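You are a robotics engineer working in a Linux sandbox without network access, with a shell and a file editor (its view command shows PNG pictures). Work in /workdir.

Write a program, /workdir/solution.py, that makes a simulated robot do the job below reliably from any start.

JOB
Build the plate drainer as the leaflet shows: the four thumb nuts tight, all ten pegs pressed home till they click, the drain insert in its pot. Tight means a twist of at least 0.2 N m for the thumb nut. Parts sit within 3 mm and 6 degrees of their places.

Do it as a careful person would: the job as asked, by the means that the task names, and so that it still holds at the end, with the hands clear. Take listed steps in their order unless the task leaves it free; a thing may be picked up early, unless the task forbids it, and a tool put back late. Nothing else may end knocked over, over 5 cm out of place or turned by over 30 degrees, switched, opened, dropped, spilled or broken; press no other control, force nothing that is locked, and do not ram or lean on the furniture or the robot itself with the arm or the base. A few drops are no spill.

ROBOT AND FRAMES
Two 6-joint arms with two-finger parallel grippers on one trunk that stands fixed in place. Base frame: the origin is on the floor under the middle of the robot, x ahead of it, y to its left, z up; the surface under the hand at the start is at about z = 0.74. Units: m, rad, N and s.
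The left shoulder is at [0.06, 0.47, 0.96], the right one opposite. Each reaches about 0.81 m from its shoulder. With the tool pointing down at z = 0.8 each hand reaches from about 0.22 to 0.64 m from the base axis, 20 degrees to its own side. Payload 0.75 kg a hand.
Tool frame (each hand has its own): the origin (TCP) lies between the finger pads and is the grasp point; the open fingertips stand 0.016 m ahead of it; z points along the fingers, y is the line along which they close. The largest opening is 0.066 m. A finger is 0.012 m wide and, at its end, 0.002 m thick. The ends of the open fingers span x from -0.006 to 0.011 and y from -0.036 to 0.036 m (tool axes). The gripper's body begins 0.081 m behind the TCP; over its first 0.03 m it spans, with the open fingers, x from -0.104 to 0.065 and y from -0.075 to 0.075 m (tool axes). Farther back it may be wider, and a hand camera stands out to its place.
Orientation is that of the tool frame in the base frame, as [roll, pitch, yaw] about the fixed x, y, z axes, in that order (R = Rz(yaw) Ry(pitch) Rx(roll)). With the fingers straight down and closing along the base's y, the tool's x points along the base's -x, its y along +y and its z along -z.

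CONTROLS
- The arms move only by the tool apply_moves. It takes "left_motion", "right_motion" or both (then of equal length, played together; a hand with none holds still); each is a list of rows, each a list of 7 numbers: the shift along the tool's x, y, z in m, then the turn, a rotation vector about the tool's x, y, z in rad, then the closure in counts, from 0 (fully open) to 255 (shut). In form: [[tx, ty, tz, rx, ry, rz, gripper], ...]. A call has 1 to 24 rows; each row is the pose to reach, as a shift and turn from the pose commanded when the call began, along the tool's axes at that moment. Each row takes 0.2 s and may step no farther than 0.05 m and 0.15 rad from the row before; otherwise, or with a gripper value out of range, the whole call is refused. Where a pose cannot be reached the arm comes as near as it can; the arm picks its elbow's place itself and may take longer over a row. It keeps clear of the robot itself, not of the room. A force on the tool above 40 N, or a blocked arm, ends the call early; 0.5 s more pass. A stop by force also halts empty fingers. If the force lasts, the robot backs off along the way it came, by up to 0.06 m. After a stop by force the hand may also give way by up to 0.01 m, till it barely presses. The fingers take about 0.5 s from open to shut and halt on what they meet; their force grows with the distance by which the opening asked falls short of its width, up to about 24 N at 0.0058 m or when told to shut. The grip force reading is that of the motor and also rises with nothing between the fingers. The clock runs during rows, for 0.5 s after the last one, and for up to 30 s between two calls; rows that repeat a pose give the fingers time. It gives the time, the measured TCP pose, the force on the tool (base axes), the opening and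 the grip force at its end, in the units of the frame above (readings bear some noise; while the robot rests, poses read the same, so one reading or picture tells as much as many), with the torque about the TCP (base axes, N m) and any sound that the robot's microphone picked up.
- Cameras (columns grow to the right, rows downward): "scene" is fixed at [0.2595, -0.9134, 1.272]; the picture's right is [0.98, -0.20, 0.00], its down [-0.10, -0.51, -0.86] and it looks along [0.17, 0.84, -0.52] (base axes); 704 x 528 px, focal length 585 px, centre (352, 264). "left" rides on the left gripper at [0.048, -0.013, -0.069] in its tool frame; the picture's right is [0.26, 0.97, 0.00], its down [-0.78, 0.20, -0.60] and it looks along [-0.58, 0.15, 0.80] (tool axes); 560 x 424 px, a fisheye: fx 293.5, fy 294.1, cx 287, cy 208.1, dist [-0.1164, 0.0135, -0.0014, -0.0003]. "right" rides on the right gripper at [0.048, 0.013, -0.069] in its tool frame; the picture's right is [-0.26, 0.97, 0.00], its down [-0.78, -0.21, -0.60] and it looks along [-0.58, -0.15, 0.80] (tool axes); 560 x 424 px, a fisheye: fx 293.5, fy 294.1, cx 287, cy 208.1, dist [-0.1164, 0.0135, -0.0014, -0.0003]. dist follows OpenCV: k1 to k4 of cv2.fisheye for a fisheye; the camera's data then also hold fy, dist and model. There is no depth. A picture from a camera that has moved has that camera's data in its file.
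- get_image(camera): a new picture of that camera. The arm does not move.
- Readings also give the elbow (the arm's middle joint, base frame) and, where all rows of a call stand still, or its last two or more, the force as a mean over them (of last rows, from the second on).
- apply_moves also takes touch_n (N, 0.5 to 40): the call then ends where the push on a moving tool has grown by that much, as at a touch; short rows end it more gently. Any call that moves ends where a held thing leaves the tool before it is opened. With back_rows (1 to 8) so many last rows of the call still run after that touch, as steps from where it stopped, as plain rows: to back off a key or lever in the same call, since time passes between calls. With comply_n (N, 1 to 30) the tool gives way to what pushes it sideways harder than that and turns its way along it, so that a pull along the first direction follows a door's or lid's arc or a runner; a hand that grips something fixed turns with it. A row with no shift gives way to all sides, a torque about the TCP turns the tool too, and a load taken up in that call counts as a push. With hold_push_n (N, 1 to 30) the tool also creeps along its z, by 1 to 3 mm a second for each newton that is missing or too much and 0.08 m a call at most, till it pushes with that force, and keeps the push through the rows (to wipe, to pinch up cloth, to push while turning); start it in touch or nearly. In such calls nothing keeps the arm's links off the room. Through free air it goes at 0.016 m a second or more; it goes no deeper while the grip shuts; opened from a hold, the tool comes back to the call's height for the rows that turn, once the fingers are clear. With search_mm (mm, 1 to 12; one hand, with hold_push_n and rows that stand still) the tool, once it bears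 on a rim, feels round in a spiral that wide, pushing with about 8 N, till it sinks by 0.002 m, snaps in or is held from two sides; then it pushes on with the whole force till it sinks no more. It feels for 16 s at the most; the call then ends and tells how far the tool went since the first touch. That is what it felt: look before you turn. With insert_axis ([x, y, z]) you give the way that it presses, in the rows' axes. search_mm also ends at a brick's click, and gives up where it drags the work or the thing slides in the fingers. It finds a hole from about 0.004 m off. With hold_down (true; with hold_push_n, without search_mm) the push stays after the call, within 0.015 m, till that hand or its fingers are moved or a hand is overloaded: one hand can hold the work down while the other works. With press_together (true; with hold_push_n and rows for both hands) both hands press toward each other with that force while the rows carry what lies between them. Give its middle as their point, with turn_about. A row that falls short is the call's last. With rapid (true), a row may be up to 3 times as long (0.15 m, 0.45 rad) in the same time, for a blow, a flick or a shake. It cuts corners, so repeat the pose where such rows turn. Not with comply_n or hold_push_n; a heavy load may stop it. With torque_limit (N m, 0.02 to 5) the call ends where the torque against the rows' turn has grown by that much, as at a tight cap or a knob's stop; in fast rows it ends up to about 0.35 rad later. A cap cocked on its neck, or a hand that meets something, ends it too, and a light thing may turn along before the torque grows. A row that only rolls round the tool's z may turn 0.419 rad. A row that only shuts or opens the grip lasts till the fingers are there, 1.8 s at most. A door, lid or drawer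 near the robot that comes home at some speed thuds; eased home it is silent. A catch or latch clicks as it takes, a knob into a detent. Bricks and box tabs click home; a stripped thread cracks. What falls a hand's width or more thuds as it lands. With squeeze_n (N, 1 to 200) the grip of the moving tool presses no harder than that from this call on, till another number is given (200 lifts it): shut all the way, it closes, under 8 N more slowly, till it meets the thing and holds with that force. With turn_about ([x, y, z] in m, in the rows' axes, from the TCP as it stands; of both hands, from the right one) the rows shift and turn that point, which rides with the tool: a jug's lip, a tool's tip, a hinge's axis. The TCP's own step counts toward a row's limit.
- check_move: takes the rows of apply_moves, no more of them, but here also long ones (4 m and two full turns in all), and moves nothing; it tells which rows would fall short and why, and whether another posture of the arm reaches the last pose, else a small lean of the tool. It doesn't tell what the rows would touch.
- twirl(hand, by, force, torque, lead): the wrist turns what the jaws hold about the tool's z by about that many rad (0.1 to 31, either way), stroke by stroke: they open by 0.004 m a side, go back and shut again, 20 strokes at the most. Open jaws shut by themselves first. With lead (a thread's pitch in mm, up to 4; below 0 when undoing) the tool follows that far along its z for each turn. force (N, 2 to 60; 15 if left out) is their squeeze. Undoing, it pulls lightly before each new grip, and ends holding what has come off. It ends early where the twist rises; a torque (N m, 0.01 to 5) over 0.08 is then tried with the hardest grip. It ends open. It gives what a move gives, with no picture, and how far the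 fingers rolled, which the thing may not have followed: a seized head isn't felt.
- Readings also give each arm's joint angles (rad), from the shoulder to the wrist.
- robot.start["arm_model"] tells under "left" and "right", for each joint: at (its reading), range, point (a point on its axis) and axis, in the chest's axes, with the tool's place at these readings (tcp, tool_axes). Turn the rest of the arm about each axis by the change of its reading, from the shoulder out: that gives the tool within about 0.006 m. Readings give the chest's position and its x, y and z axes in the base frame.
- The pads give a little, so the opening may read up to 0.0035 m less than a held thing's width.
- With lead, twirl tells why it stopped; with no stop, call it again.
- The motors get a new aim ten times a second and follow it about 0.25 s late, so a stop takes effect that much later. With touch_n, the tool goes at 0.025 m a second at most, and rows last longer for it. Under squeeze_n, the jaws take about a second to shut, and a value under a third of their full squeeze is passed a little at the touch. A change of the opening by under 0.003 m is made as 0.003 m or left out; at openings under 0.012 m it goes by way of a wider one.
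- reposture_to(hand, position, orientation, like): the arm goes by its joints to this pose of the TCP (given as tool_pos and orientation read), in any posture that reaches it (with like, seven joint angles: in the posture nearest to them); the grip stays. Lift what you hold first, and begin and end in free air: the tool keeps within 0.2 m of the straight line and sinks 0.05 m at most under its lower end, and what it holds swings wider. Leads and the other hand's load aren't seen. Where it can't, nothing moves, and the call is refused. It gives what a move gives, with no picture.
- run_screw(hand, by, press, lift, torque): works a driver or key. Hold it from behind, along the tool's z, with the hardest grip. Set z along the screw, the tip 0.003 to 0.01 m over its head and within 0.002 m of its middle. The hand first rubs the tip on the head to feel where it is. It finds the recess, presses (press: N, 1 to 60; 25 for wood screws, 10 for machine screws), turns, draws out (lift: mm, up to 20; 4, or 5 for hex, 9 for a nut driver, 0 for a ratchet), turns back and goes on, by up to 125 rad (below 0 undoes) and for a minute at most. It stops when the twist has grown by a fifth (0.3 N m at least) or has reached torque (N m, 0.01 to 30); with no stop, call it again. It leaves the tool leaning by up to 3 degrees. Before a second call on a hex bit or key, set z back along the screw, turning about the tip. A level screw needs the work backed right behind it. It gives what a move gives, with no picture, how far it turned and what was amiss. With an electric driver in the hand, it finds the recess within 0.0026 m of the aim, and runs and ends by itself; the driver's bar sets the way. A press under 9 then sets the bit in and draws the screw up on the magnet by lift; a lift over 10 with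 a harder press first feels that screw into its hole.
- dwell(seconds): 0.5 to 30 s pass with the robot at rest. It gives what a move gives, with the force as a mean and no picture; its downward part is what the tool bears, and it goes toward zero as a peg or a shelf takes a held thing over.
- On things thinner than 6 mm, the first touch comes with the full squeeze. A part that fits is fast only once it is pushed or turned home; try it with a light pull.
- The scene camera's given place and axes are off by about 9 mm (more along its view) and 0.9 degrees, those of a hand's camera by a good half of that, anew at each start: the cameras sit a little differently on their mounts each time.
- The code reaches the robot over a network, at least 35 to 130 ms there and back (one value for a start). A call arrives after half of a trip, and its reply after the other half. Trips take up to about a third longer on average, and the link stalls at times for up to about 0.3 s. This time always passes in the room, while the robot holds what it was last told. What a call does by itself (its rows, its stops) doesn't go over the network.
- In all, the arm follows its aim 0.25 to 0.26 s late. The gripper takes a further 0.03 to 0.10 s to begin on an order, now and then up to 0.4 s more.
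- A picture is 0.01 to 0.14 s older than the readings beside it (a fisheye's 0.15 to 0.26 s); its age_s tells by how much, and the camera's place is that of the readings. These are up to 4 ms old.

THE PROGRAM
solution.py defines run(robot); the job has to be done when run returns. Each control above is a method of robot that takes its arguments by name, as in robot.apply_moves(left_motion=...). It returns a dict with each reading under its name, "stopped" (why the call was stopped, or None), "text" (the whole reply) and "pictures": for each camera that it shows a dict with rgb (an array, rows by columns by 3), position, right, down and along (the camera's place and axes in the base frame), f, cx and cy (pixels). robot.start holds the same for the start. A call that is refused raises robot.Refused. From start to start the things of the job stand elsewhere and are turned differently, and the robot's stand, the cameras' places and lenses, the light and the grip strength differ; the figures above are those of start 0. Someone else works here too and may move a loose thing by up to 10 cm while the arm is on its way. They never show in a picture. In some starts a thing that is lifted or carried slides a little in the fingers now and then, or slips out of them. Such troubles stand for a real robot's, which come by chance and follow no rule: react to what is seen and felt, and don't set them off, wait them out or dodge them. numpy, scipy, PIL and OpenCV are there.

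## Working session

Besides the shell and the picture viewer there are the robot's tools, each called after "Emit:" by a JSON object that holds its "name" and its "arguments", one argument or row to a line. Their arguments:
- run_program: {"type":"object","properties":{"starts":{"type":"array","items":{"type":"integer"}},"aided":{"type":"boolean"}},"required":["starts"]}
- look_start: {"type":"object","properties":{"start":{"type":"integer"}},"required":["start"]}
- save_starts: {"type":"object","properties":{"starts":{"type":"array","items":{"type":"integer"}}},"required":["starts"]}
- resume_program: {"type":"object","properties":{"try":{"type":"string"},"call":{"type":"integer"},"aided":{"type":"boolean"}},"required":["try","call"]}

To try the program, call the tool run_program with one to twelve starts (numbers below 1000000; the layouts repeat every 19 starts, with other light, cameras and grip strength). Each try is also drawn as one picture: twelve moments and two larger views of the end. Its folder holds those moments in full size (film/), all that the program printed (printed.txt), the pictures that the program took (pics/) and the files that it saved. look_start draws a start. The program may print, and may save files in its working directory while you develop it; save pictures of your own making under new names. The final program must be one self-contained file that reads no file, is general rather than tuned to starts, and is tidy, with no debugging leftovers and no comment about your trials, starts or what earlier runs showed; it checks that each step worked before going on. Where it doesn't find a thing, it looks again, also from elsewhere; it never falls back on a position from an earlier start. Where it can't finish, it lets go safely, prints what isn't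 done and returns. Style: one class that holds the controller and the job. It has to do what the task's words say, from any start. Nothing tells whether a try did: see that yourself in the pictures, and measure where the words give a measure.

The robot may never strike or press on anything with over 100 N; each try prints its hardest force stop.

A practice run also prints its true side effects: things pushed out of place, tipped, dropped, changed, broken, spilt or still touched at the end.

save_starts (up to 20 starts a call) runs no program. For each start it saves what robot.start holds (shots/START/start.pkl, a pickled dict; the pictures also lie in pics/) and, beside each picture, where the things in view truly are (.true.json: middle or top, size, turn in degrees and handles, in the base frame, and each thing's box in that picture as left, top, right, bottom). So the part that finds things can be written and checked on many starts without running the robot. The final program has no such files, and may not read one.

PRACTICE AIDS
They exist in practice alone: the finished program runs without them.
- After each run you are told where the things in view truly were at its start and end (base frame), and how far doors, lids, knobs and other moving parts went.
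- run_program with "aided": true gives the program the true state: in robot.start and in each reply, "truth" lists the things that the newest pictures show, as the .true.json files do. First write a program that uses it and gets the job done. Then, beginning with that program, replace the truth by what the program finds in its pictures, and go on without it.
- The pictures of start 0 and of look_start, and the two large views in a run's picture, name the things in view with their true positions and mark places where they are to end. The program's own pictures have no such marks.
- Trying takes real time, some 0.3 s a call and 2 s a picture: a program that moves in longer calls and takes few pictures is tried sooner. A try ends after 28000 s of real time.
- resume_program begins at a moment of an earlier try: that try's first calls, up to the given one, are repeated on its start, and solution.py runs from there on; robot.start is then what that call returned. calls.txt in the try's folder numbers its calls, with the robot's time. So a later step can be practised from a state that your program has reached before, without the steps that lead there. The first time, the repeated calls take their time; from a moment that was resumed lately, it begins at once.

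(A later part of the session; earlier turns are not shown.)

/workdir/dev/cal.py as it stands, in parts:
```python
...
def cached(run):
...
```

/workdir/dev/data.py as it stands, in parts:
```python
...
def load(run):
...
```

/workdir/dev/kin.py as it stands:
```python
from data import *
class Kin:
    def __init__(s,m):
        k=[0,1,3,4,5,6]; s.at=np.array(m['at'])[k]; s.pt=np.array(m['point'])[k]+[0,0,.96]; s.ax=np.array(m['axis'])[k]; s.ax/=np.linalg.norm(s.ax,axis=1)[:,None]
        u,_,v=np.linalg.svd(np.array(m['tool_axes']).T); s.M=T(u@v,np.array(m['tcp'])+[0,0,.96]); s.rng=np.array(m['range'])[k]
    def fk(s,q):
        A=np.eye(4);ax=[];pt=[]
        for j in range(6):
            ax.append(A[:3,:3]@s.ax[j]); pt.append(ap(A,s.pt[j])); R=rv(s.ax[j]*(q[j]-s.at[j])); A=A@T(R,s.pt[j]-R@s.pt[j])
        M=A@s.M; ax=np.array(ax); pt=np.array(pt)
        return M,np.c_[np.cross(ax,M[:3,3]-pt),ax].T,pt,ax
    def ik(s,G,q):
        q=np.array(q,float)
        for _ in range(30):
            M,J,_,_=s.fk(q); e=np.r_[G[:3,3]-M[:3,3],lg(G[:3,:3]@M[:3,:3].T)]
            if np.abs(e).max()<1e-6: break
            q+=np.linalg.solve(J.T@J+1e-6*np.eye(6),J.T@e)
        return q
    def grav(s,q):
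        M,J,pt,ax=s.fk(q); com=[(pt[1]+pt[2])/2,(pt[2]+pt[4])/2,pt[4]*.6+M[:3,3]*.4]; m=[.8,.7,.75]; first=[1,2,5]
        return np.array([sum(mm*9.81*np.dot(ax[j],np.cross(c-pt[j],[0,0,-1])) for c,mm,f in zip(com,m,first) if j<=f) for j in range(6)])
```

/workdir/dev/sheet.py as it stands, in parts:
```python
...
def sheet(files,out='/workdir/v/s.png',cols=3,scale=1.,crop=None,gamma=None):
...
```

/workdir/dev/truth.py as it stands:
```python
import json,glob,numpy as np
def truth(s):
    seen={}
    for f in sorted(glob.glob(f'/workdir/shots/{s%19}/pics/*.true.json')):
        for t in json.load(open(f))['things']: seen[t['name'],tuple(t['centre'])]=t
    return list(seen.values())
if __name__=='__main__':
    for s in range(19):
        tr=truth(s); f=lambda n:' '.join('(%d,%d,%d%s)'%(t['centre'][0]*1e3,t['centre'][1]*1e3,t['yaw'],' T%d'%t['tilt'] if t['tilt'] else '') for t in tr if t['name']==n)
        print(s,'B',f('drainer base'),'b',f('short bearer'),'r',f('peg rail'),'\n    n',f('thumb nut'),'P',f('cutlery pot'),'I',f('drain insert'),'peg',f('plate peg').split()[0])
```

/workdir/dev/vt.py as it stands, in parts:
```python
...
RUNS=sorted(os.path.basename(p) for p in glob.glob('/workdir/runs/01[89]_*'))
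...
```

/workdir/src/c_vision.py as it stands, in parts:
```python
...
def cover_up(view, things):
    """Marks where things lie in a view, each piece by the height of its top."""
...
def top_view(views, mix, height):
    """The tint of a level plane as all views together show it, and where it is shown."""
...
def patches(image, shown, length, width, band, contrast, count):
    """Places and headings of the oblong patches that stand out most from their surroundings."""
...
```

```bash
cd /workdir; cat dev/vt.py dev/cal.py dev/det.py dev/mkcache.py; cat solution.py; cat py
```

```text
import sys,glob,os,json,pickle,time
sys.path.insert(0,'/workdir/dev')
for f in ('a_geo','b_shape','c_vision'): exec(compile(open(f'/workdir/src/{f}.py').read(),f,'exec'))
LOG=[]
import data as DD
from sheet import sheet
np.set_printoptions(precision=2,suppress=True,linewidth=200)
RUNS=sorted(os.path.basename(p) for p in glob.glob('/workdir/runs/01[89]_*'))
def mkview(d,mount=None):
    rgb=cv2.GaussianBlur(DD.rgb(d).astype(np.float32),(0,0),.7); c=d['c']
    v=Record(hand=d['h'],lens=c,rgb=rgb,camera=d['C'],width=d['w'],tool=d['tool'],q=d['q'],id=d['id'],truth=d['truth'])
    yy,xx=np.mgrid[:424,:560]; v.blank=np.where((np.hypot(xx-c['cx'],yy-c['cy'])>c['f']*.945)|(xx<2)|(yy<2)|(xx>557)|(yy>421),9,-9).astype(np.float32); v.cover=v.blank.copy()
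    return v
def draw(v,parts,pose,im=None,col=(255,255,0),z=2,g=.7):
    if im is None: im=cv2.resize((255*(v.rgb/255)**g).astype(np.uint8),None,fx=z,fy=z,interpolation=cv2.INTER_CUBIC)
    for p in parts:
        P,_=outline(p,inverse(v.camera)@pose,3/293)
        for u in pixels(v.lens,P):
            x,y=np.round((u+.5)*z-.5).astype(int)
            if 0<=y<im.shape[0] and 0<=x<im.shape[1]: im[y,x]=col
    return im
def tpose(t,z=None):
    p=np.array(t['centre']); 
    if z is not None: p[2]=z
    return frame(p,rot(UP*np.radians(t['yaw'])))
def hullnormals(part,M):
    U=unit(carry(M,part.points)); mid=unit(U.mean(0)); a=unit(np.array([mid[2],0,-mid[0]])); g=U@np.c_[a,np.cross(mid,a)]/np.maximum(U@mid,.05)[:,None]
    i=cv2.convexHull(g.astype(np.float32),returnPoints=False)[:,0]; n=unit(np.cross(U[i],U[np.roll(i,-1)])); return -n*np.sign(n@mid)[:,None]
def edges(v,parts,pose,reach=4,spread=2.):
    out=[]
    for s,sl,w,idx,pl in edge_profiles(v,parts,pose,reach):
        o,c=best_edges(s,np.zeros(len(s)),spread); k=np.floor(o+reach).astype(int); f=(o+reach-k)[:,None]; r=np.arange(len(o))
        uv=pl[r,k]*(1-f)+pl[r,k+1]*f; m=c>.5
        if m.any(): out.append((idx[0],DD.rays(v.lens,uv[m]),c[m]*w[m]))
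    return out
def refine(make,x,sx,groups,doubt,its=4,reach=4,tau=1.):
    """groups: list of Record(pose, views, guess); make(x,view)->parts"""
    x=np.array(x,float); x0=x.copy(); sx=np.array(sx,float)*np.ones(len(x)); n=len(x)
    for it in range(its):
        H=np.diag(1/sx**2); g=-(x-x0)/sx**2; back=[]; allr=[]
        for G in groups:
            J=[];R=[];W=[]
            for v in G.views:
                P=make(x,v); E=edges(v,P,G.pose,reach,reach*.5); Ci=inverse(v.camera)
                if not E: continue
                f=lambda P,pose:np.concatenate([(d@hullnormals(P[i],Ci@pose).T).max(1)*293 for i,d,_ in E])
                r=f(P,G.pose); cols=[]
                for k in range(n): y=x.copy(); y[k]+=sx[k]*.02; cols.append((f(make(y,v),G.pose)-r)/(sx[k]*.02))
                for k in range(6): e=np.zeros(6); e[k]=1e-4; cols.append((f(P,nudged(G.pose,e))-r)/1e-4)
                J.append(np.array(cols).T); R.append(r); W.append(np.concatenate([c for _,_,c in E])/(1+(r/tau)**2)**2*.3)
            if not J: continue
            J=np.concatenate(J);R=np.concatenate(R);W=np.concatenate(W); allr.append(R)
            A=J.T*W@J; b=-J.T@(W*R); pr=np.diag(1/np.square(doubt)); A[n:,n:]+=pr; b[n:]-=pr@gap(G.guess,G.pose)
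            K=np.linalg.inv(A[n:,n:]); H+=A[:n,:n]-A[:n,n:]@K@A[n:,:n]; g+=b[:n]-A[:n,n:]@K@b[n:]; back.append((G,K,A[n:,:n],b[n:]))
        dx=np.linalg.solve(H,g); x+=dx
        for G,K,B,b in back: G.pose=nudged(G.pose,K@(b-B@dx))
        r=np.concatenate(allr); print(it,'n',len(r),'med %.3f'%np.median(np.abs(r)),'in1 %.2f'%np.mean(np.abs(r)<1),x)
    print(' sd',np.sqrt(np.diag(np.linalg.inv(H))))
    return x
def drawfit(v,parts,r,z=2,im=None,g=.7,pose=None):
    if im is None: im=cv2.resize((255*(v.rgb/255)**g).astype(np.uint8),None,fx=z,fy=z,interpolation=cv2.INTER_CUBIC)
    for s,sl,w,idx,pl in edge_profiles(v,parts,r.pose if pose is None else pose,4):
        o,c=best_edges(s,np.zeros(len(s)),1.5); m=c*np.exp(-.5*(o/1.2)**2)
        for u,k in zip(pl[:,4],m):
            x,y=np.round((u+.5)*z-.5).astype(int); im[max(y,0):y+2,max(x,0):x+2]=(0,255,0) if k>.5 else (255,255,0) if k>.2 else (255,0,0)
    return im
from vt import *
SH={'left':np.array([.06,.47,.96]),'right':np.array([.06,-.47,.96])}
def whiten(info,extra): return np.linalg.cholesky(np.linalg.inv(np.linalg.inv(info)+extra)).T
def camera(A,x,q): return frame(SH[A.h])@twist(x[12:18])@frame(-SH[A.h])@forward(A.ch,q+x[:6])[0]@inverse(twist(x[6:12]))@A.nom
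def obs(v,r):
    L=np.eye(6); L[:3,3:]=np.cross(np.eye(3),r.pose[:3,3]-v.camera[:3,3]).T
    return (v.q,inverse(v.camera)@r.pose,v.camera,whiten(r.info,L@np.diag([.0004**2]*3+[.0015**2]*3)@L.T))
def ba(arms,B,pl=(.003,.003),fing=1.,scale=False):
    sig=np.r_[[.02,.012,.015,.05,.04,.05],[.006]*3,[.008]*3,[pl[0]]*3,[pl[1]]*3]; n=len(arms)*18
    def res(x):
        Bx=nudged(B,np.r_[x[n:n+2],0,0,0,x[n+2]]); o=[];p=[]
        for k,A in enumerate(arms):
            y=x[18*k:18*k+18]
            for q,Z,cam,W in A.obs:
                Z=Z.copy(); Z[:3,3]*=1+x[-1]; o.append(W@gap(cam@Z,cam@inverse(camera(A,y,q))@Bx))
            p+=[y/sig,gap(twist(y[6:12]),A.f.pose)/([.0007,.0007,.001,.003,.004,.003])*fing]
        return np.r_[np.concatenate(o),np.concatenate(p),x[-1]/(.01 if scale else 1e-6)]
    s=least_squares(res,np.r_[np.concatenate([A.x for A in arms]),np.zeros(4)],x_scale=.01,loss='soft_l1',ftol=1e-4)
    for k,A in enumerate(arms):
        A.x=s.x[18*k:18*k+18]
        for v in A.V: v.camera=camera(A,A.x,v.q)
    m=sum(len(A.obs) for A in arms)*6
    return nudged(B,np.r_[s.x[n:n+2],0,0,0,s.x[n+2]]),np.sqrt(np.mean(s.fun[:m]**2)),s.x[-1]
def calibrate(run,BASE,use=(0,1,2,3,4,5,10,11)):
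    st,D=DD.load(run); arms=[]; Bs=[]
    for h in SH:
        V=[mkview(d) for d in D[:-2] if d['h']==h]; nom=np.mean([inverse(v.tool)@v.camera for v in V],0); nom[:3,:3]=squared(nom[:3,:3].T)
        A=Record(h=h,V=V,nom=nom,ch=chain_of(st['arm_model'][h],np.array([0,0,.96])),f=find_fingers(V[:13],nom),obs=[]); A.x=np.r_[np.zeros(6),gap(np.eye(4),A.f.pose),np.zeros(6)]; arms.append(A)
        for i,v in enumerate(V):
            v.q=solve_joints(A.ch,v.camera@inverse(nom),v.q)[0]; v.camera=camera(A,A.x,v.q); paint(v.cover,v.lens,inverse(nom)@A.f.pose,finger_shape(v.width),9,3)
            if i in use:
                g=spot_base(v,frame((.52,0,TABLE),rot(UP*-np.pi/2)),.14,.4)
                if g is None: continue
                r=fit(BASE,g,[v],[.015]*3+[.05]*3,(20,12,6,4))
                if r.score>.68: A.obs.append(obs(v,r)); Bs.append(r.pose)
    B=frame(np.r_[np.median([b[:2,3] for b in Bs],0),TABLE],rot(UP*np.median([heading(b[:,0]) for b in Bs])))
    B,rms,_=ba(arms,B)
    for A in arms:
        A.obs=[]; A.fits=[]
        for i in use:
            v=A.V[i]; r=fit(BASE,B,[v],[.004]*3+[.015]*3,(10,6,4))
            if r.score>.6: A.obs.append(obs(v,r)); A.fits.append((v,r))
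    B,rms,_=ba(arms,B)
    tr={(t['name'],tuple(t['centre'])):t for d in D for t in d['truth']}
    return Record(arms=arms,B=B,rms=rms,truth=list(tr.values()),run=run)
def cached(run):
    c=pickle.load(open(f'/workdir/dev/cache/{run}.pkl','rb')); st,D=DD.load(run); D={d['id']:d for d in D}; c.V=[]
    for A in c.arms:
        for i,v in enumerate(A.V):
            w=mkview(D[v.id]); v.rgb,v.blank,v.cover=w.rgb,w.blank,w.cover; [paint(v.cover,v.lens,inverse(A.mount),p,9,3) for p in finger_shape(v.width)]; v.i=i; v.hand=v.cover.copy()
            if i<13: c.V.append(v)
    tb=tpose([t for t in c.truth if t['name']=='drainer base'][0],TABLE); c.G=c.B@inverse(tb)
    u={}
    for t in c.truth: u.setdefault((t['name'],)+tuple(np.round(np.array(t['centre'])/.004)),t)
    c.truth=list(u.values()); return c
def near(V,p,n=6,far=.4):
    o=[]
    for v in V:
        X=carry(inverse(v.camera),p); u=pixels(v.lens,X)
        if X[2]>0 and size(X)<far and sample(v.cover,u[None,None],9.)[0,0]<5: o.append((size(X),v))
    return [v for _,v in sorted(o,key=lambda a:a[0])[:n]]
def crop(v,parts,r,p,half=.06,out=300):
    u=pixels(v.lens,carry(inverse(v.camera),p)); h=half/size(p-v.camera[:3,3])*293; z=max(1,int(round(out/2/h))); im=drawfit(v,parts,r,z=z); h=out//2
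    im=np.pad(im,((h,h),(h,h),(0,0))); x,y=(u*z).astype(int); return im[y:y+out,x:x+out]
from cal import *
import multiprocessing as mp
NAME={'pot':'cutlery pot','peg':'plate peg','nut':'thumb nut','rail':'peg rail','bearer':'short bearer','insert':'drain insert'}
def job(run):
    cv2.setNumThreads(1); c=cached(run); t0=time.time(); K=[Record(kind='base',pose=c.B)]; out=run[9:]+'(%d)'%(int(run[9:])%19)
    V=[v for v in c.V if v.i in USE]
    for kind,n in (('pot',1),('peg',10),('nut',4),('rail',2),('bearer',2),('insert',1),('board',2)):
        LOG.clear(); F=discover(kind,n,V,K); K+=F; sc=[f.score for f in F]; rest=[l[1] for l in LOG if l[1] not in sc]
        out+=' %s%s %.2f/%.2f'%(kind[:3],'' if len(F)==n else '!!%d'%len(F),min(sc+[1]),max(rest+[0]))
        for t in c.truth:
            if t['name']==NAME.get(kind):
                p=carry(c.G,t['centre']); f=min(F,key=lambda f:size(f.pose[:3,3]-p)) if F else None
                e=size(f.pose[:3,3]-p)*1e3 if f else 999; tl=np.degrees(np.arccos(f.pose[2,2])) if f else 0
                if e>5 or abs(tl-t['tilt'])>5: out+='[e%d t%d/%d]'%(e,tl,t['tilt'])
    pickle.dump(K,open(f'/workdir/dev/cache/K{run}.pkl','wb'))
    return out+' %ds'%(time.time()-t0)
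USE=range(13)
if __name__=='__main__':
    R=[r for r in RUNS if len(sys.argv)<2 or r[9:] in sys.argv[1:]]
    with mp.Pool(2) as p:
        for o in p.imap(job,R): print(o,flush=True)
from cal import *
import multiprocessing as mp
def job(run):
    c=calibrate(run,base_shape())
    for A in c.arms:
        A.fits=None; A.f=Record(pose=A.f.pose,score=A.f.score); A.mount=inverse(twist(A.x[6:12]))@A.nom
        for v in A.V: v.rgb=None; v.cover=None; v.blank=None; v.truth=None
    pickle.dump(c,open(f'/workdir/dev/cache/{run}.pkl','wb')); return '%s %.2f'%(run[9:],c.rms)
with mp.Pool(2) as p: print(p.map(job,RUNS))
import sys; sys.path.insert(0,'/workdir/dev')
from lib0 import *
S=[(.27,.15,1.03,0,0),(.40,.15,1.0,0,0),(.50,.15,.92,-20,15),(.42,.15,.90,-75,25),(.42,.19,.93,-140,10),(.42,.36,.97,-70,10),(.28,.40,1.03,0,0),(.42,.42,1.02,0,0),(.56,.40,1.0,0,10),(.56,.30,.98,60,0),(.47,.15,.93,80,-15),(.47,.17,.93,130,-28),(.36,.30,.93,20,0)]
def run(robot):
    b=Rob(robot)
    def P(h,s): m=1 if h=='left' else -1; return T(ori(np.radians(s[3])*m,np.radians(s[4])),[s[0],s[1]*m,s[2]])
    for h in ('right','left'):
        G=P(h,S[0]); b.call('reposture_to',hand=h,position=[float(x) for x in G[:3,3]],orientation=[float(x) for x in Rot.from_matrix(G[:3,:3]).as_euler('xyz')]); b.cmd[h]=G
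    for s in S:
        r=b.go({h:P(h,s) for h in SH},turn=.145,hold=1)
        if 'short' in r['text'] or 'clear' in r['text']: print(s,r['text'][-200:])
        for h in SH: b.img(h)
    for g in (150,255):
        b.g={h:g for h in SH}; b.go({h:b.cmd[h] for h in SH},hold=1)
        for h in SH: b.img(h)
    b.save()
#!/bin/bash
cd /workdir; PYTHONPATH=$PYTHONPATH:/workdir/dev OMP_NUM_THREADS=1 OPENBLAS_NUM_THREADS=1 exec python3 "$@"
```

```bash
cd /workdir; cat dev/ctl.py dev/ex1.py dev/sheet.py dev/data.py
```

```text
from kin import *
import os
def ex(v): return T(rv(v[3:6]),v[:3])
def tr(*p): return T(np.eye(3),p)
HALF=np.array([2,20,9,3.3,4.5,2.5])*1e-3; MID=np.array([0,25,3.5,0,1,0])*1e-3
FIT=pickle.load(open('/workdir/dev/fit0.pkl','rb'))
class C:
    def __init__(s,robot,start):
        s.r=robot; s.last=robot.start; s.log=[('start',{k:v for k,v in robot.start.items() if k!='pictures'})]; s.n=0
        am=pickle.load(open(f'/workdir/runs/004_start{start}/log.pkl','rb'))[0][1]['arm_model']
        s.K={h:Kin(am[h]) for h in SH}; s.x={h:FIT[f'004_start{start}',h][0] for h in SH}
        s.cmd={h:s.read(h) for h in SH}; s.g={h:0 for h in SH}; s.truth=robot.start.get('truth') or []
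        s.dir={h:np.zeros(6) for h in SH}; s.bias={h:np.zeros(6) for h in SH}; s.aim={h:s.pose(h) for h in SH}; s.known={}
    def q(s,h): return np.delete(s.last[h+'_joint angles'],2)
    def read(s,h): return T(Rot.from_euler('xyz',s.last[h+'_orientation']).as_matrix(),s.last[h+'_tool_pos'])
    def qx(s,h): return s.K[h].ik(s.read(h),s.q(h))
    def P(s,h): S=tr(*SH[h]); return S@ex(s.x[h][12:18])@inv(S)
    def dq(s,h): return s.x[h][6:12]+np.r_[0,0,0,0,0,s.x[h][5]*(-1 if h=="left" else 1)]
    def pose(s,h): return s.P(h)@s.K[h].fk(s.qx(h)+s.dq(h))[0]
    def ik(s,h,G,q): return s.K[h].ik(inv(s.P(h))@G,q+s.dq(h))-s.dq(h)
    def call(s,name,**kw):
        r=getattr(s.r,name)(**kw); s.n+=1
        if 'time_s' in r: s.last=r
        if r.get('truth'): s.truth=r['truth']
        s.log.append((name,dict(n=s.n,kw=kw,cmd={h:s.cmd[h].copy() for h in SH},r={k:v for k,v in r.items() if k!='pictures'})))
        return r
    def path(s,a,goals,step,turn):
        out=[]
        for b in goals:
            w=lg(a[:3,:3].T@b[:3,:3]); d=b[:3,3]-a[:3,3]
            n=max(1,int(np.ceil(max(np.linalg.norm(d)/step,np.linalg.norm(w)/turn))))
            out+=[T(a[:3,:3]@rv(w*k/n),a[:3,3]+d*k/n) for k in range(1,n+1)]; a=b
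        return out
    def send(s,h,P,**kw):
        Q=[];a=s.cmd[h]
        Q=s.path(a,P,.049,.148)
        for i in range(0,len(Q),24):
            c0=s.cmd[h]; rows=[[*map(float,D[:3,3]),*map(float,lg(D[:3,:3])),int(s.g[h])] for D in (inv(c0)@M for M in Q[i:i+24])]
            s.cmd[h]=Q[i:i+24][-1]; r=s.call('apply_moves',**{h+'_motion':rows},**kw)
            if r['stopped'] or 'short' in r['text']: print('  !',extra(r)); s.cmd[h]=s.read(h); break
        return r
    def go(s,h,goals,step=.04,turn=.12,hold=0,**kw):
        goals=goals if isinstance(goals,list) else [goals]; q=s.qx(h); P=[]; q0=q.copy(); d=s.dir[h]; ref=q.copy()
        for G in s.path(s.pose(h),goals,step,turn):
            q=s.ik(h,G,q); m=np.abs(q-ref)>[.001,.0015,.003,.003,.003,.003]; d=np.where(m,np.sign(q-ref),d); ref=np.where(m,q,ref)
            P.append(s.K[h].fk(q-(MID-HALF*d+s.bias[h]))[0])
        r=s.send(h,P+[P[-1]]*hold,**kw); s.dir[h]=d; s.aim[h]=goals[-1]
        if not r['stopped'] and not kw:
            q1=s.qx(h); lag=q1-s.K[h].ik(s.cmd[h],q1); s.bias[h]+=.5*(np.abs(q1-q0)>.004)*(np.clip(lag-(MID-HALF*d),-.02,.02)-s.bias[h])
        return r
    def settle(s,h,G,tol=.001,n=3):
        for i in range(n):
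            s.go(h,G,hold=1); e=s.pose(h)[:3,3]-G[:3,3]
            if np.linalg.norm(e)<tol: break
        return e*1e3,i+1
    def grip(s,h,g,**kw): s.g[h]=g; return s.send(h,[s.cmd[h]],**kw)
    def img(s,c):
        p=s.call('get_image',camera=c)['pictures'][c]
    def near(s,name,p):
        L=[t for t in s.truth if t['name']==name]; return min(L,key=lambda t:np.linalg.norm(np.array(t['centre'])[:2]-np.array(p)[:2])) if L else None
    def save(s): pickle.dump(s.log,open('log.pkl','wb'))
    def mark(s,tag):
        pickle.dump((s.cmd,s.g,s.dir,s.bias,s.known,s.last),open(f'/workdir/dev/mark_{tag}.pkl','wb')); print('mark',tag,'call',s.n)
    def back(s,tag): s.cmd,s.g,s.dir,s.bias,s.known,s.last=pickle.load(open(f'/workdir/dev/mark_{tag}.pkl','rb'))
def extra(r):
    skip=('left_','right_','chest','time_s','truth','left joints','right joints')
    return ' | '.join(l for l in r['text'].split('\n') if not l.startswith(skip))[:500]
def axes(t):
    a=np.radians(t['yaw']); u=np.array([np.cos(a),np.sin(a),0]); return np.array(t['centre']),u,np.array([-u[1],u[0],0])
def up(M,dz): return tr(0,0,dz)@M
def Ry(a): return T(rv([0,a,0]),[0,0,0])
def Rz(a): return T(rv([0,0,a]),[0,0,0])
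def repost(s,h,G):
    M=s.K[h].fk(s.ik(h,G,s.qx(h))-MID)[0]
    r=s.call('reposture_to',hand=h,position=[float(x) for x in M[:3,3]],orientation=[float(x) for x in Rot.from_matrix(M[:3,:3]).as_euler('xyz')]); s.cmd[h]=M; s.log[-1][1]['cmd'][h]=M; s.bias[h]*=0; return r
C.repost=repost
def resume(s,run,n):
    L=pickle.load(open(f'/workdir/runs/{run}/log.pkl','rb'))[1:]; n0=L[0][1]['n']
    for name,e in L:
        if e['n']>n: break
        s.cmd={h:e['cmd'][h].copy() for h in SH}
        if 'time_s' in e['r']: s.last=e['r']
        for h in SH:
            if h+'_motion' in e['kw']: s.g[h]=e['kw'][h+'_motion'][-1][6]
    s.n=n
C.resume=resume
from ctl import *
from truth import truth
TR=truth(13); f=lambda n:[t for t in TR if t['name']==n]
c,u,v=axes(f('drainer base')[0]); ang=lambda d:np.arctan2(d[1],d[0])
def fz(b,h): return b.last[h+'_wrist_force'][2]
def pick(b,h,t,pyaw,tilt=0,dz=.008,g=50,lift=.08):
    p=np.array(t['centre']); G=T(ori(pyaw,tilt),p); G[:3,3]-=G[:3,2]*dz
    b.g[h]=g; b.go(h,[up(G,.12),G@tr(0,0,-.05)],hold=1); b.img(h); b.settle(h,G@tr(0,0,-.025),tol=.002); b.go(h,G,step=.01,hold=1); print('at',(b.pose(h)[:3,3]-G[:3,3])*1e3,end=' ')
    r=b.grip(h,255); b.go(h,up(G,lift),hold=1); b.img(h)
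    t=b.near(t['name'],p); print('held',r[h+'_grip_width'],t['centre'],t['yaw'],t['tilt'],b.pose(h)[:3,3]*1e3); return t
def spiral(b,h,r0,r1,n=12):
    c0=b.cmd[h]; P=[]
    for i in range(1,n+1):
        r=r0+(r1-r0)*i/n; w=i*2*np.pi/5.6; P.append(c0@tr(0,0,-.2)@T(rv([r*np.cos(w)/.2,r*np.sin(w)/.2,0]),[0,0,0])@tr(0,0,.2))
    return b.send(h,P+[c0])
def bar(b,h,t,s,w,gyaw,tilt,half,zend):
    name=t['name']
    goal=c+s*u+w*v; G=T(ori(gyaw,tilt),[goal[0],goal[1],.789+half+.03]); G[:3,3]-=G[:3,2]*.01; b.go(h,[up(G,.03),G],hold=1); b.img(h)
    for k in range(7):
        b.go(h,up(G,-.015),hold=1); b.img(h); t=b.near(name,goal); cc,uu,vv=axes(b.near('drainer base',goal)); goal=cc+s*uu+w*vv
        A=T(rv([0,0,(-.008,.008,0,-.016,.016,0,0)[k]*(half>.0085)])@ori(gyaw,tilt),b.pose(h)[:3,3]-np.array(t['centre'])+[goal[0],goal[1],.789+half]); G=up(A,.03)
        b.go(h,[up(A,.005),up(A,-.003)],step=.004,hold=1); e=lambda:(b.pose(h)[:3,3]-A[:3,3])*1e3; print(' peck',e(),fz(b,h),end='')
        for r0,r1 in((.002,.005),(.005,.008)):
            if e()[2]<-2: break
            spiral(b,h,r0,r1); print(' spiral',e(),fz(b,h),end='')
        b.send(h,[up(b.cmd[h],-.004)]*2); print(' then',e(),fz(b,h))
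        if e()[2]<-4: break
        b.go(h,G)
    A[:2,3]=b.pose(h)[:2,3]; b.go(h,up(A,zend-half-.789-.002),step=.005,hold=1); b.img(h); t=b.near(name,goal); print('placed',e(),b.last[h+'_wrist_force'],t['centre'],t['yaw'],t['tilt'],goal*1e3)
    b.grip(h,90); b.go(h,b.pose(h)@tr(0,0,-.09),hold=1); b.img(h); t=b.near(name,goal); print('left',t['centre'],t['yaw'],t['tilt'])
def nut(b,h,t,s,w,yaw=0,twirl=True):
    name='thumb nut'; t=pick(b,h,t,yaw,dz=.011,g=50,lift=.09)
    goal=c+s*u+w*v; G=T(ori(yaw),[goal[0],goal[1],.789+.007+.011+.03]); b.go(h,[up(b.pose(h),.05),up(G,.06),G],hold=1); b.img(h)
    b.go(h,up(G,-.02),hold=1); b.img(h); t=b.near(name,goal); cc,uu,vv=axes(b.near('drainer base',goal)); goal=cc+s*uu+w*vv
    A=T(G[:3,:3],b.pose(h)[:3,3]-np.array(t['centre'])+[goal[0],goal[1],.789+.007]); e=lambda:(b.pose(h)[:3,3]-A[:3,3])*1e3
    r=b.go(h,[up(A,.004),up(A,-.003)],step=.004,hold=1); print(' peck',e(),fz(b,h),extra(r))
    for r0,r1 in((.002,.005),(.005,.008)):
        r=spiral(b,h,r0,r1); print(' spiral',e(),fz(b,h),extra(r)); b.img(h); t=b.near(name,goal); print('  ',t['centre'],t['yaw'],t['tilt'],goal*1e3)
    for k in range(2):
        t0=b.last['time_s']; r=b.call('twirl',hand=h,by=25.,force=15,torque=.3,lead=.8); print(' twirl',r['time_s']-t0,e(),extra(r)); b.img(h); t=b.near(name,goal); print('  ',t['centre'],t['yaw'],t['tilt'],b.last[h+'_joint angles'],b.last[h+'_grip_width'],b.last[h+'_wrist_force'])
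    b.g[h]=110; b.cmd[h]=b.read(h); b.go(h,up(b.pose(h),.06)); b.repost(h,b.pose(h)); b.img(h); t=b.near(name,goal); print('left',t['centre'],t['yaw'],t['tilt'])
def roll(b,h,a,dz=0,step=.41,**kw):
    n=int(np.ceil(abs(a)/step)); rows=[[0,0,0,0,0,0,0]]*0
    rows=[[0,0,float(dz*k/n),0,0,float(a*k/n),int(b.g[h])] for k in range(1,n+1)]
    b.cmd[h]=b.cmd[h]@tr(0,0,dz)@Rz(a); r=b.call('apply_moves',**{h+'_motion':rows},**kw)
    if r['stopped'] or 'short' in r['text']: print('  !',extra(r))
    return r
def nut2(b,h,t,s,w):
    name='thumb nut'; t=pick(b,h,t,0,dz=.010,g=50,lift=.09); yaw=0
    cc,uu,vv=axes(b.near('drainer base',c)); goal=cc+s*uu+w*vv; G=T(ori(yaw),[goal[0],goal[1],.789+.007+.011+.03]); b.go(h,[up(b.pose(h),.05),up(G,.06),G],hold=1)
    sg=1 if h=='right' else -1; a=-2.85-sg*b.q(h)[5]; roll(b,h,a); G=G@Rz(a); b.img(h)
    b.go(h,up(G,-.02),hold=1); b.img(h); t=b.near(name,goal); cc,uu,vv=axes(b.near('drainer base',goal)); goal=cc+s*uu+w*vv
    A=T(G[:3,:3],b.pose(h)[:3,3]-np.array(t['centre'])+[goal[0],goal[1],.789+.007]); e=lambda:(b.pose(h)[:3,3]-A[:3,3])*1e3
    def show(tag,r):
        b.img(h); t=b.near(name,goal); B=b.near('drainer base',goal); print(tag,b.n,r['time_s'],e(),'F',r[h+'_wrist_force'],'Tz',r[h+'_ft_torque'][2],'w',r[h+'_grip_width'],t['centre'],t['yaw'],t['tilt'],B['centre'][:2],B['yaw'],extra(r))
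    r=b.go(h,[up(A,.004),up(A,-.004)],step=.004,hold=1); show('peck',r)
    for k in range(12):
        r=roll(b,h,5.6,.0007,torque_limit=.15); show('turn',r)
        if r['stopped']: print(r['text']); break
        b.grip(h,110); roll(b,h,-5.6); r=b.grip(h,255)
def peg(b,h,t,k,w,tilt,yaw,dz=.030,off=(0,0)):
    name='plate peg'; p=np.array(t['centre']); G=T(ori(0,tilt),p+[0,0,dz]); b.g[h]=150
    b.go(h,[up(G,.1),up(G,.045)],hold=1); b.img(h); b.settle(h,up(G,.035),tol=.0015); b.go(h,G,step=.01,hold=1); print('at',(b.pose(h)[:3,3]-G[:3,3])*1e3)
    r=b.grip(h,255); b.img(h); r=b.go(h,up(G,.03),step=.006,hold=1); print('pull',r[h+'_grip_width'],r[h+'_wrist_force'],extra(r)); b.go(h,up(G,.12),hold=1); b.img(h); t=b.near(name,p); print('held',t['centre'],t['tilt'],b.pose(h)[:3,3]*1e3)
    R=min(RL,key=lambda t:t['centre'][0]*-np.sign(w)); cc,uu,vv=axes(R); goal=cc+uu*.032*k+[0,0,.009-.0017*k]
    G=T(ori(yaw,tilt),goal+[0,0,.0425+dz+.02]); b.go(h,[up(G,.06),G],hold=1); b.img(h); t=b.near(name,goal)
    A=T(G[:3,:3],b.pose(h)[:3,3]-np.array(t['centre'])+goal+[*off,.0425]); e=lambda:(b.pose(h)[:3,3]-A[:3,3])*1e3
    def show(tag,r):
        b.img(h); t=b.near(name,goal); print(tag,b.n,e(),'F',r[h+'_wrist_force'],(np.array(t['centre'])-goal-[0,0,.0425])*1e3,t['tilt'],extra(r))
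    show('over',b.go(h,up(A,.005),step=.005,hold=1)); show('peck',b.go(h,up(A,-.003),step=.004,hold=1))
    if e()[2]>-2: show('spiral',spiral(b,h,.002,.006))
    A[:2,3]=b.pose(h)[:2,3]; show('down',b.go(h,up(A,-.009),step=.004,hold=1))
    for i in range(6):
        r=b.send(h,[up(b.cmd[h],-.004)]*2); show('press',r)
        if 'lick' in r['text'] or fz(b,h)>33: print([(k,v) for k,v in r.items() if 'lick' in str(v) and k!='text']); break
    b.go(h,b.pose(h)); b.grip(h,150); b.go(h,up(b.pose(h),.05),hold=1); show('left',b.last)
RL=[{'centre':[.508,.024,.777],'yaw':-93},{'centre':[.418,.029,.777],'yaw':-93}]
import sys,glob,os
from PIL import Image, ImageDraw
def sheet(files,out='/workdir/v/s.png',cols=3,scale=1.,crop=None,gamma=None):
    ims=[]
    for f in files:
        im=Image.open(f).convert('RGB') if isinstance(f,str) else Image.fromarray(f)
        if crop: im=im.crop(crop)
        if gamma: im=im.point(lambda v:255*(v/255)**gamma)
        im=im.resize((int(im.width*scale),int(im.height*scale)),Image.BICUBIC if scale>1 else Image.LANCZOS)
        if isinstance(f,str): ImageDraw.Draw(im).text((3,3),os.path.basename(f)[:-4],fill='yellow',font_size=14)
        ims.append(im)
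    w=max(i.width for i in ims);h=max(i.height for i in ims)
    W=Image.new('RGB',(w*cols,h*((len(ims)+cols-1)//cols)))
    for i,im in enumerate(ims): W.paste(im,(i%cols*w,i//cols*h))
    W.save(out)
if __name__=='__main__':
    import argparse; a=argparse.ArgumentParser(); a.add_argument('run'); a.add_argument('n',nargs='*',type=int); a.add_argument('-c',type=int,default=3); a.add_argument('-s',type=float,default=1); a.add_argument('-o',default='s'); a.add_argument('--crop',type=lambda s:tuple(map(int,s.split(',')))); a.add_argument('-g',type=float)
    a=a.parse_args(); fs=sorted(glob.glob(f'/workdir/runs/{a.run}/pics/*.png'),key=lambda f:int(os.path.basename(f).split('_')[0]))
    if a.n: fs=[f for f in fs if int(os.path.basename(f).split('_')[0]) in a.n]
    sheet(fs,f'/workdir/v/{a.o}.png',a.c,a.s,a.crop,a.g)
import sys,glob,os,json,pickle,numpy as np,cv2
sys.path.insert(0,'/workdir/dev')
from lib0 import *
np.set_printoptions(precision=2,suppress=True,linewidth=200)
def project(c,P):
    x,y,z=P[...,0],P[...,1],P[...,2]; r=np.hypot(x,y)+1e-12
    if 'dist' not in c: return np.stack([c['cx']+c['f']*x/z,c['cy']+c['f']*y/z],-1)
    t=np.arctan2(r,z); k=c['dist']; t2=t*t; d=t*(1+t2*(k[0]+t2*(k[1]+t2*(k[2]+t2*k[3]))))/r
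    return np.stack([c['cx']+c['f']*d*x,c['cy']+c['fy']*d*y],-1)
def rays(c,uv):
    uv=np.asarray(uv,float); x=(uv[...,0]-c['cx'])/c['f']; y=(uv[...,1]-c['cy'])/c.get('fy',c['f']); d=np.hypot(x,y)+1e-12
    if 'dist' in c:
        k=c['dist']; t=d.copy()
        for _ in range(12): t2=t*t; t=np.minimum(d/(1+t2*(k[0]+t2*(k[1]+t2*(k[2]+t2*k[3])))),1.6)
    else: t=np.arctan(d)
    return np.stack([np.sin(t)*x/d,np.sin(t)*y/d,np.cos(t)],-1)
def campose(c):
    R=np.array([c['right'],c['down'],c['along']]).T; u,_,v=np.linalg.svd(R); return T(u@v,c['position'])
def load(run):
    L=pickle.load(open(f'/workdir/runs/{run}/log.pkl','rb'))
    fs=sorted([f for f in glob.glob(f'/workdir/runs/{run}/pics/*.png') if not os.path.basename(f).startswith('000')],key=lambda f:int(os.path.basename(f).split('_')[0]))
    out=[];last=L[0][1];i=0
    for name,e in L[1:]:
        if 'time_s' in e['r']: last=e['r']
        if name=='get_image':
            f=fs[i];i+=1;h=e['kw']['camera'];c=json.load(open(f[:-4]+'.json'))
            d=dict(f=f,h=h,c=c,C=campose(c),n=e['n'],id=int(os.path.basename(f).split('_')[0]),truth=e['r'].get('truth'))
            if h!='scene': d.update(tool=T(Rot.from_euler('xyz',last[h+'_orientation']).as_matrix(),last[h+'_tool_pos']),q=np.delete(last[h+'_joint angles'],2),w=last[h+'_grip_width'],cmd=e['cmd'][h])
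            out.append(d)
    return L[0][1],out
def rgb(d): return cv2.imread(d['f'])[...,::-1].copy()
def ap(M,P): return P@M[:3,:3].T+M[:3,3]
```

```bash
cd /workdir; cat > dev/top.py <<'EOF'
from cal import *
run=[r for r in RUNS if r[9:]==sys.argv[1]][0]
c=cached(run); K=pickle.load(open(f'/workdir/dev/cache/K{run}.pkl','rb'))
ims=[]
for kind,mix,height,length,width,band,contrast in SIGNS:
    if kind not in sys.argv[2:]: continue
    order=['base','pot','peg','nut','rail','bearer','insert','board']
    known=[k for k in K if order.index(k.kind)<order.index(kind)]
    for v in c.V: cover_up(v,known)
    im,sh=top_view(c.V,mix,height); lo,hi=np.percentile(im[sh],[.2,99.8])
    g=np.repeat((np.clip((im-lo)/(hi-lo),0,1)*255).astype(np.uint8)[...,None],3,2); g[~sh]=(0,0,90); g=cv2.resize(g,None,fx=2,fy=2)
    for n,(x,y,yaw) in enumerate(patches(im,sh,length,width,band,contrast,6)):
        p=np.array([(y-YS[0])/CELL*2,(x-XS[0])/CELL*2]); d=np.array([np.sin(yaw),np.cos(yaw)])*length/CELL
        cv2.line(g,tuple((p-d).astype(int)),tuple((p+d).astype(int)),(255,0,0),1); cv2.putText(g,str(n),tuple(p.astype(int)),0,.6,(255,255,0),1)
    ims.append(g)
sheet(ims,cols=2,scale=.8)
EOF
./py dev/top.py 19 pot rail bearer insert board; ./py dev/det.py 19 20
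```

```text
19(0) pot 0.86/0.08 peg 0.73/0.19 nut 0.79/0.23 rai!!0 1.00/0.22[e999 t0/0][e999 t0/0] bea!!0 1.00/0.23[e999 t0/0][e999 t0/0] ins!!0 1.00/0.31[e999 t0/0] boa 0.50/0.34 9s
20(1) pot 0.88/0.08 peg 0.67/0.27 nut 0.61/0.23[e4 t45/57] rai!!0 1.00/0.31[e999 t0/0][e999 t0/4] bea!!1 0.42/0.28[e197 t92/0][e147 t92/0] ins 0.65/0.15 boa 0.58/0.33 8s
```

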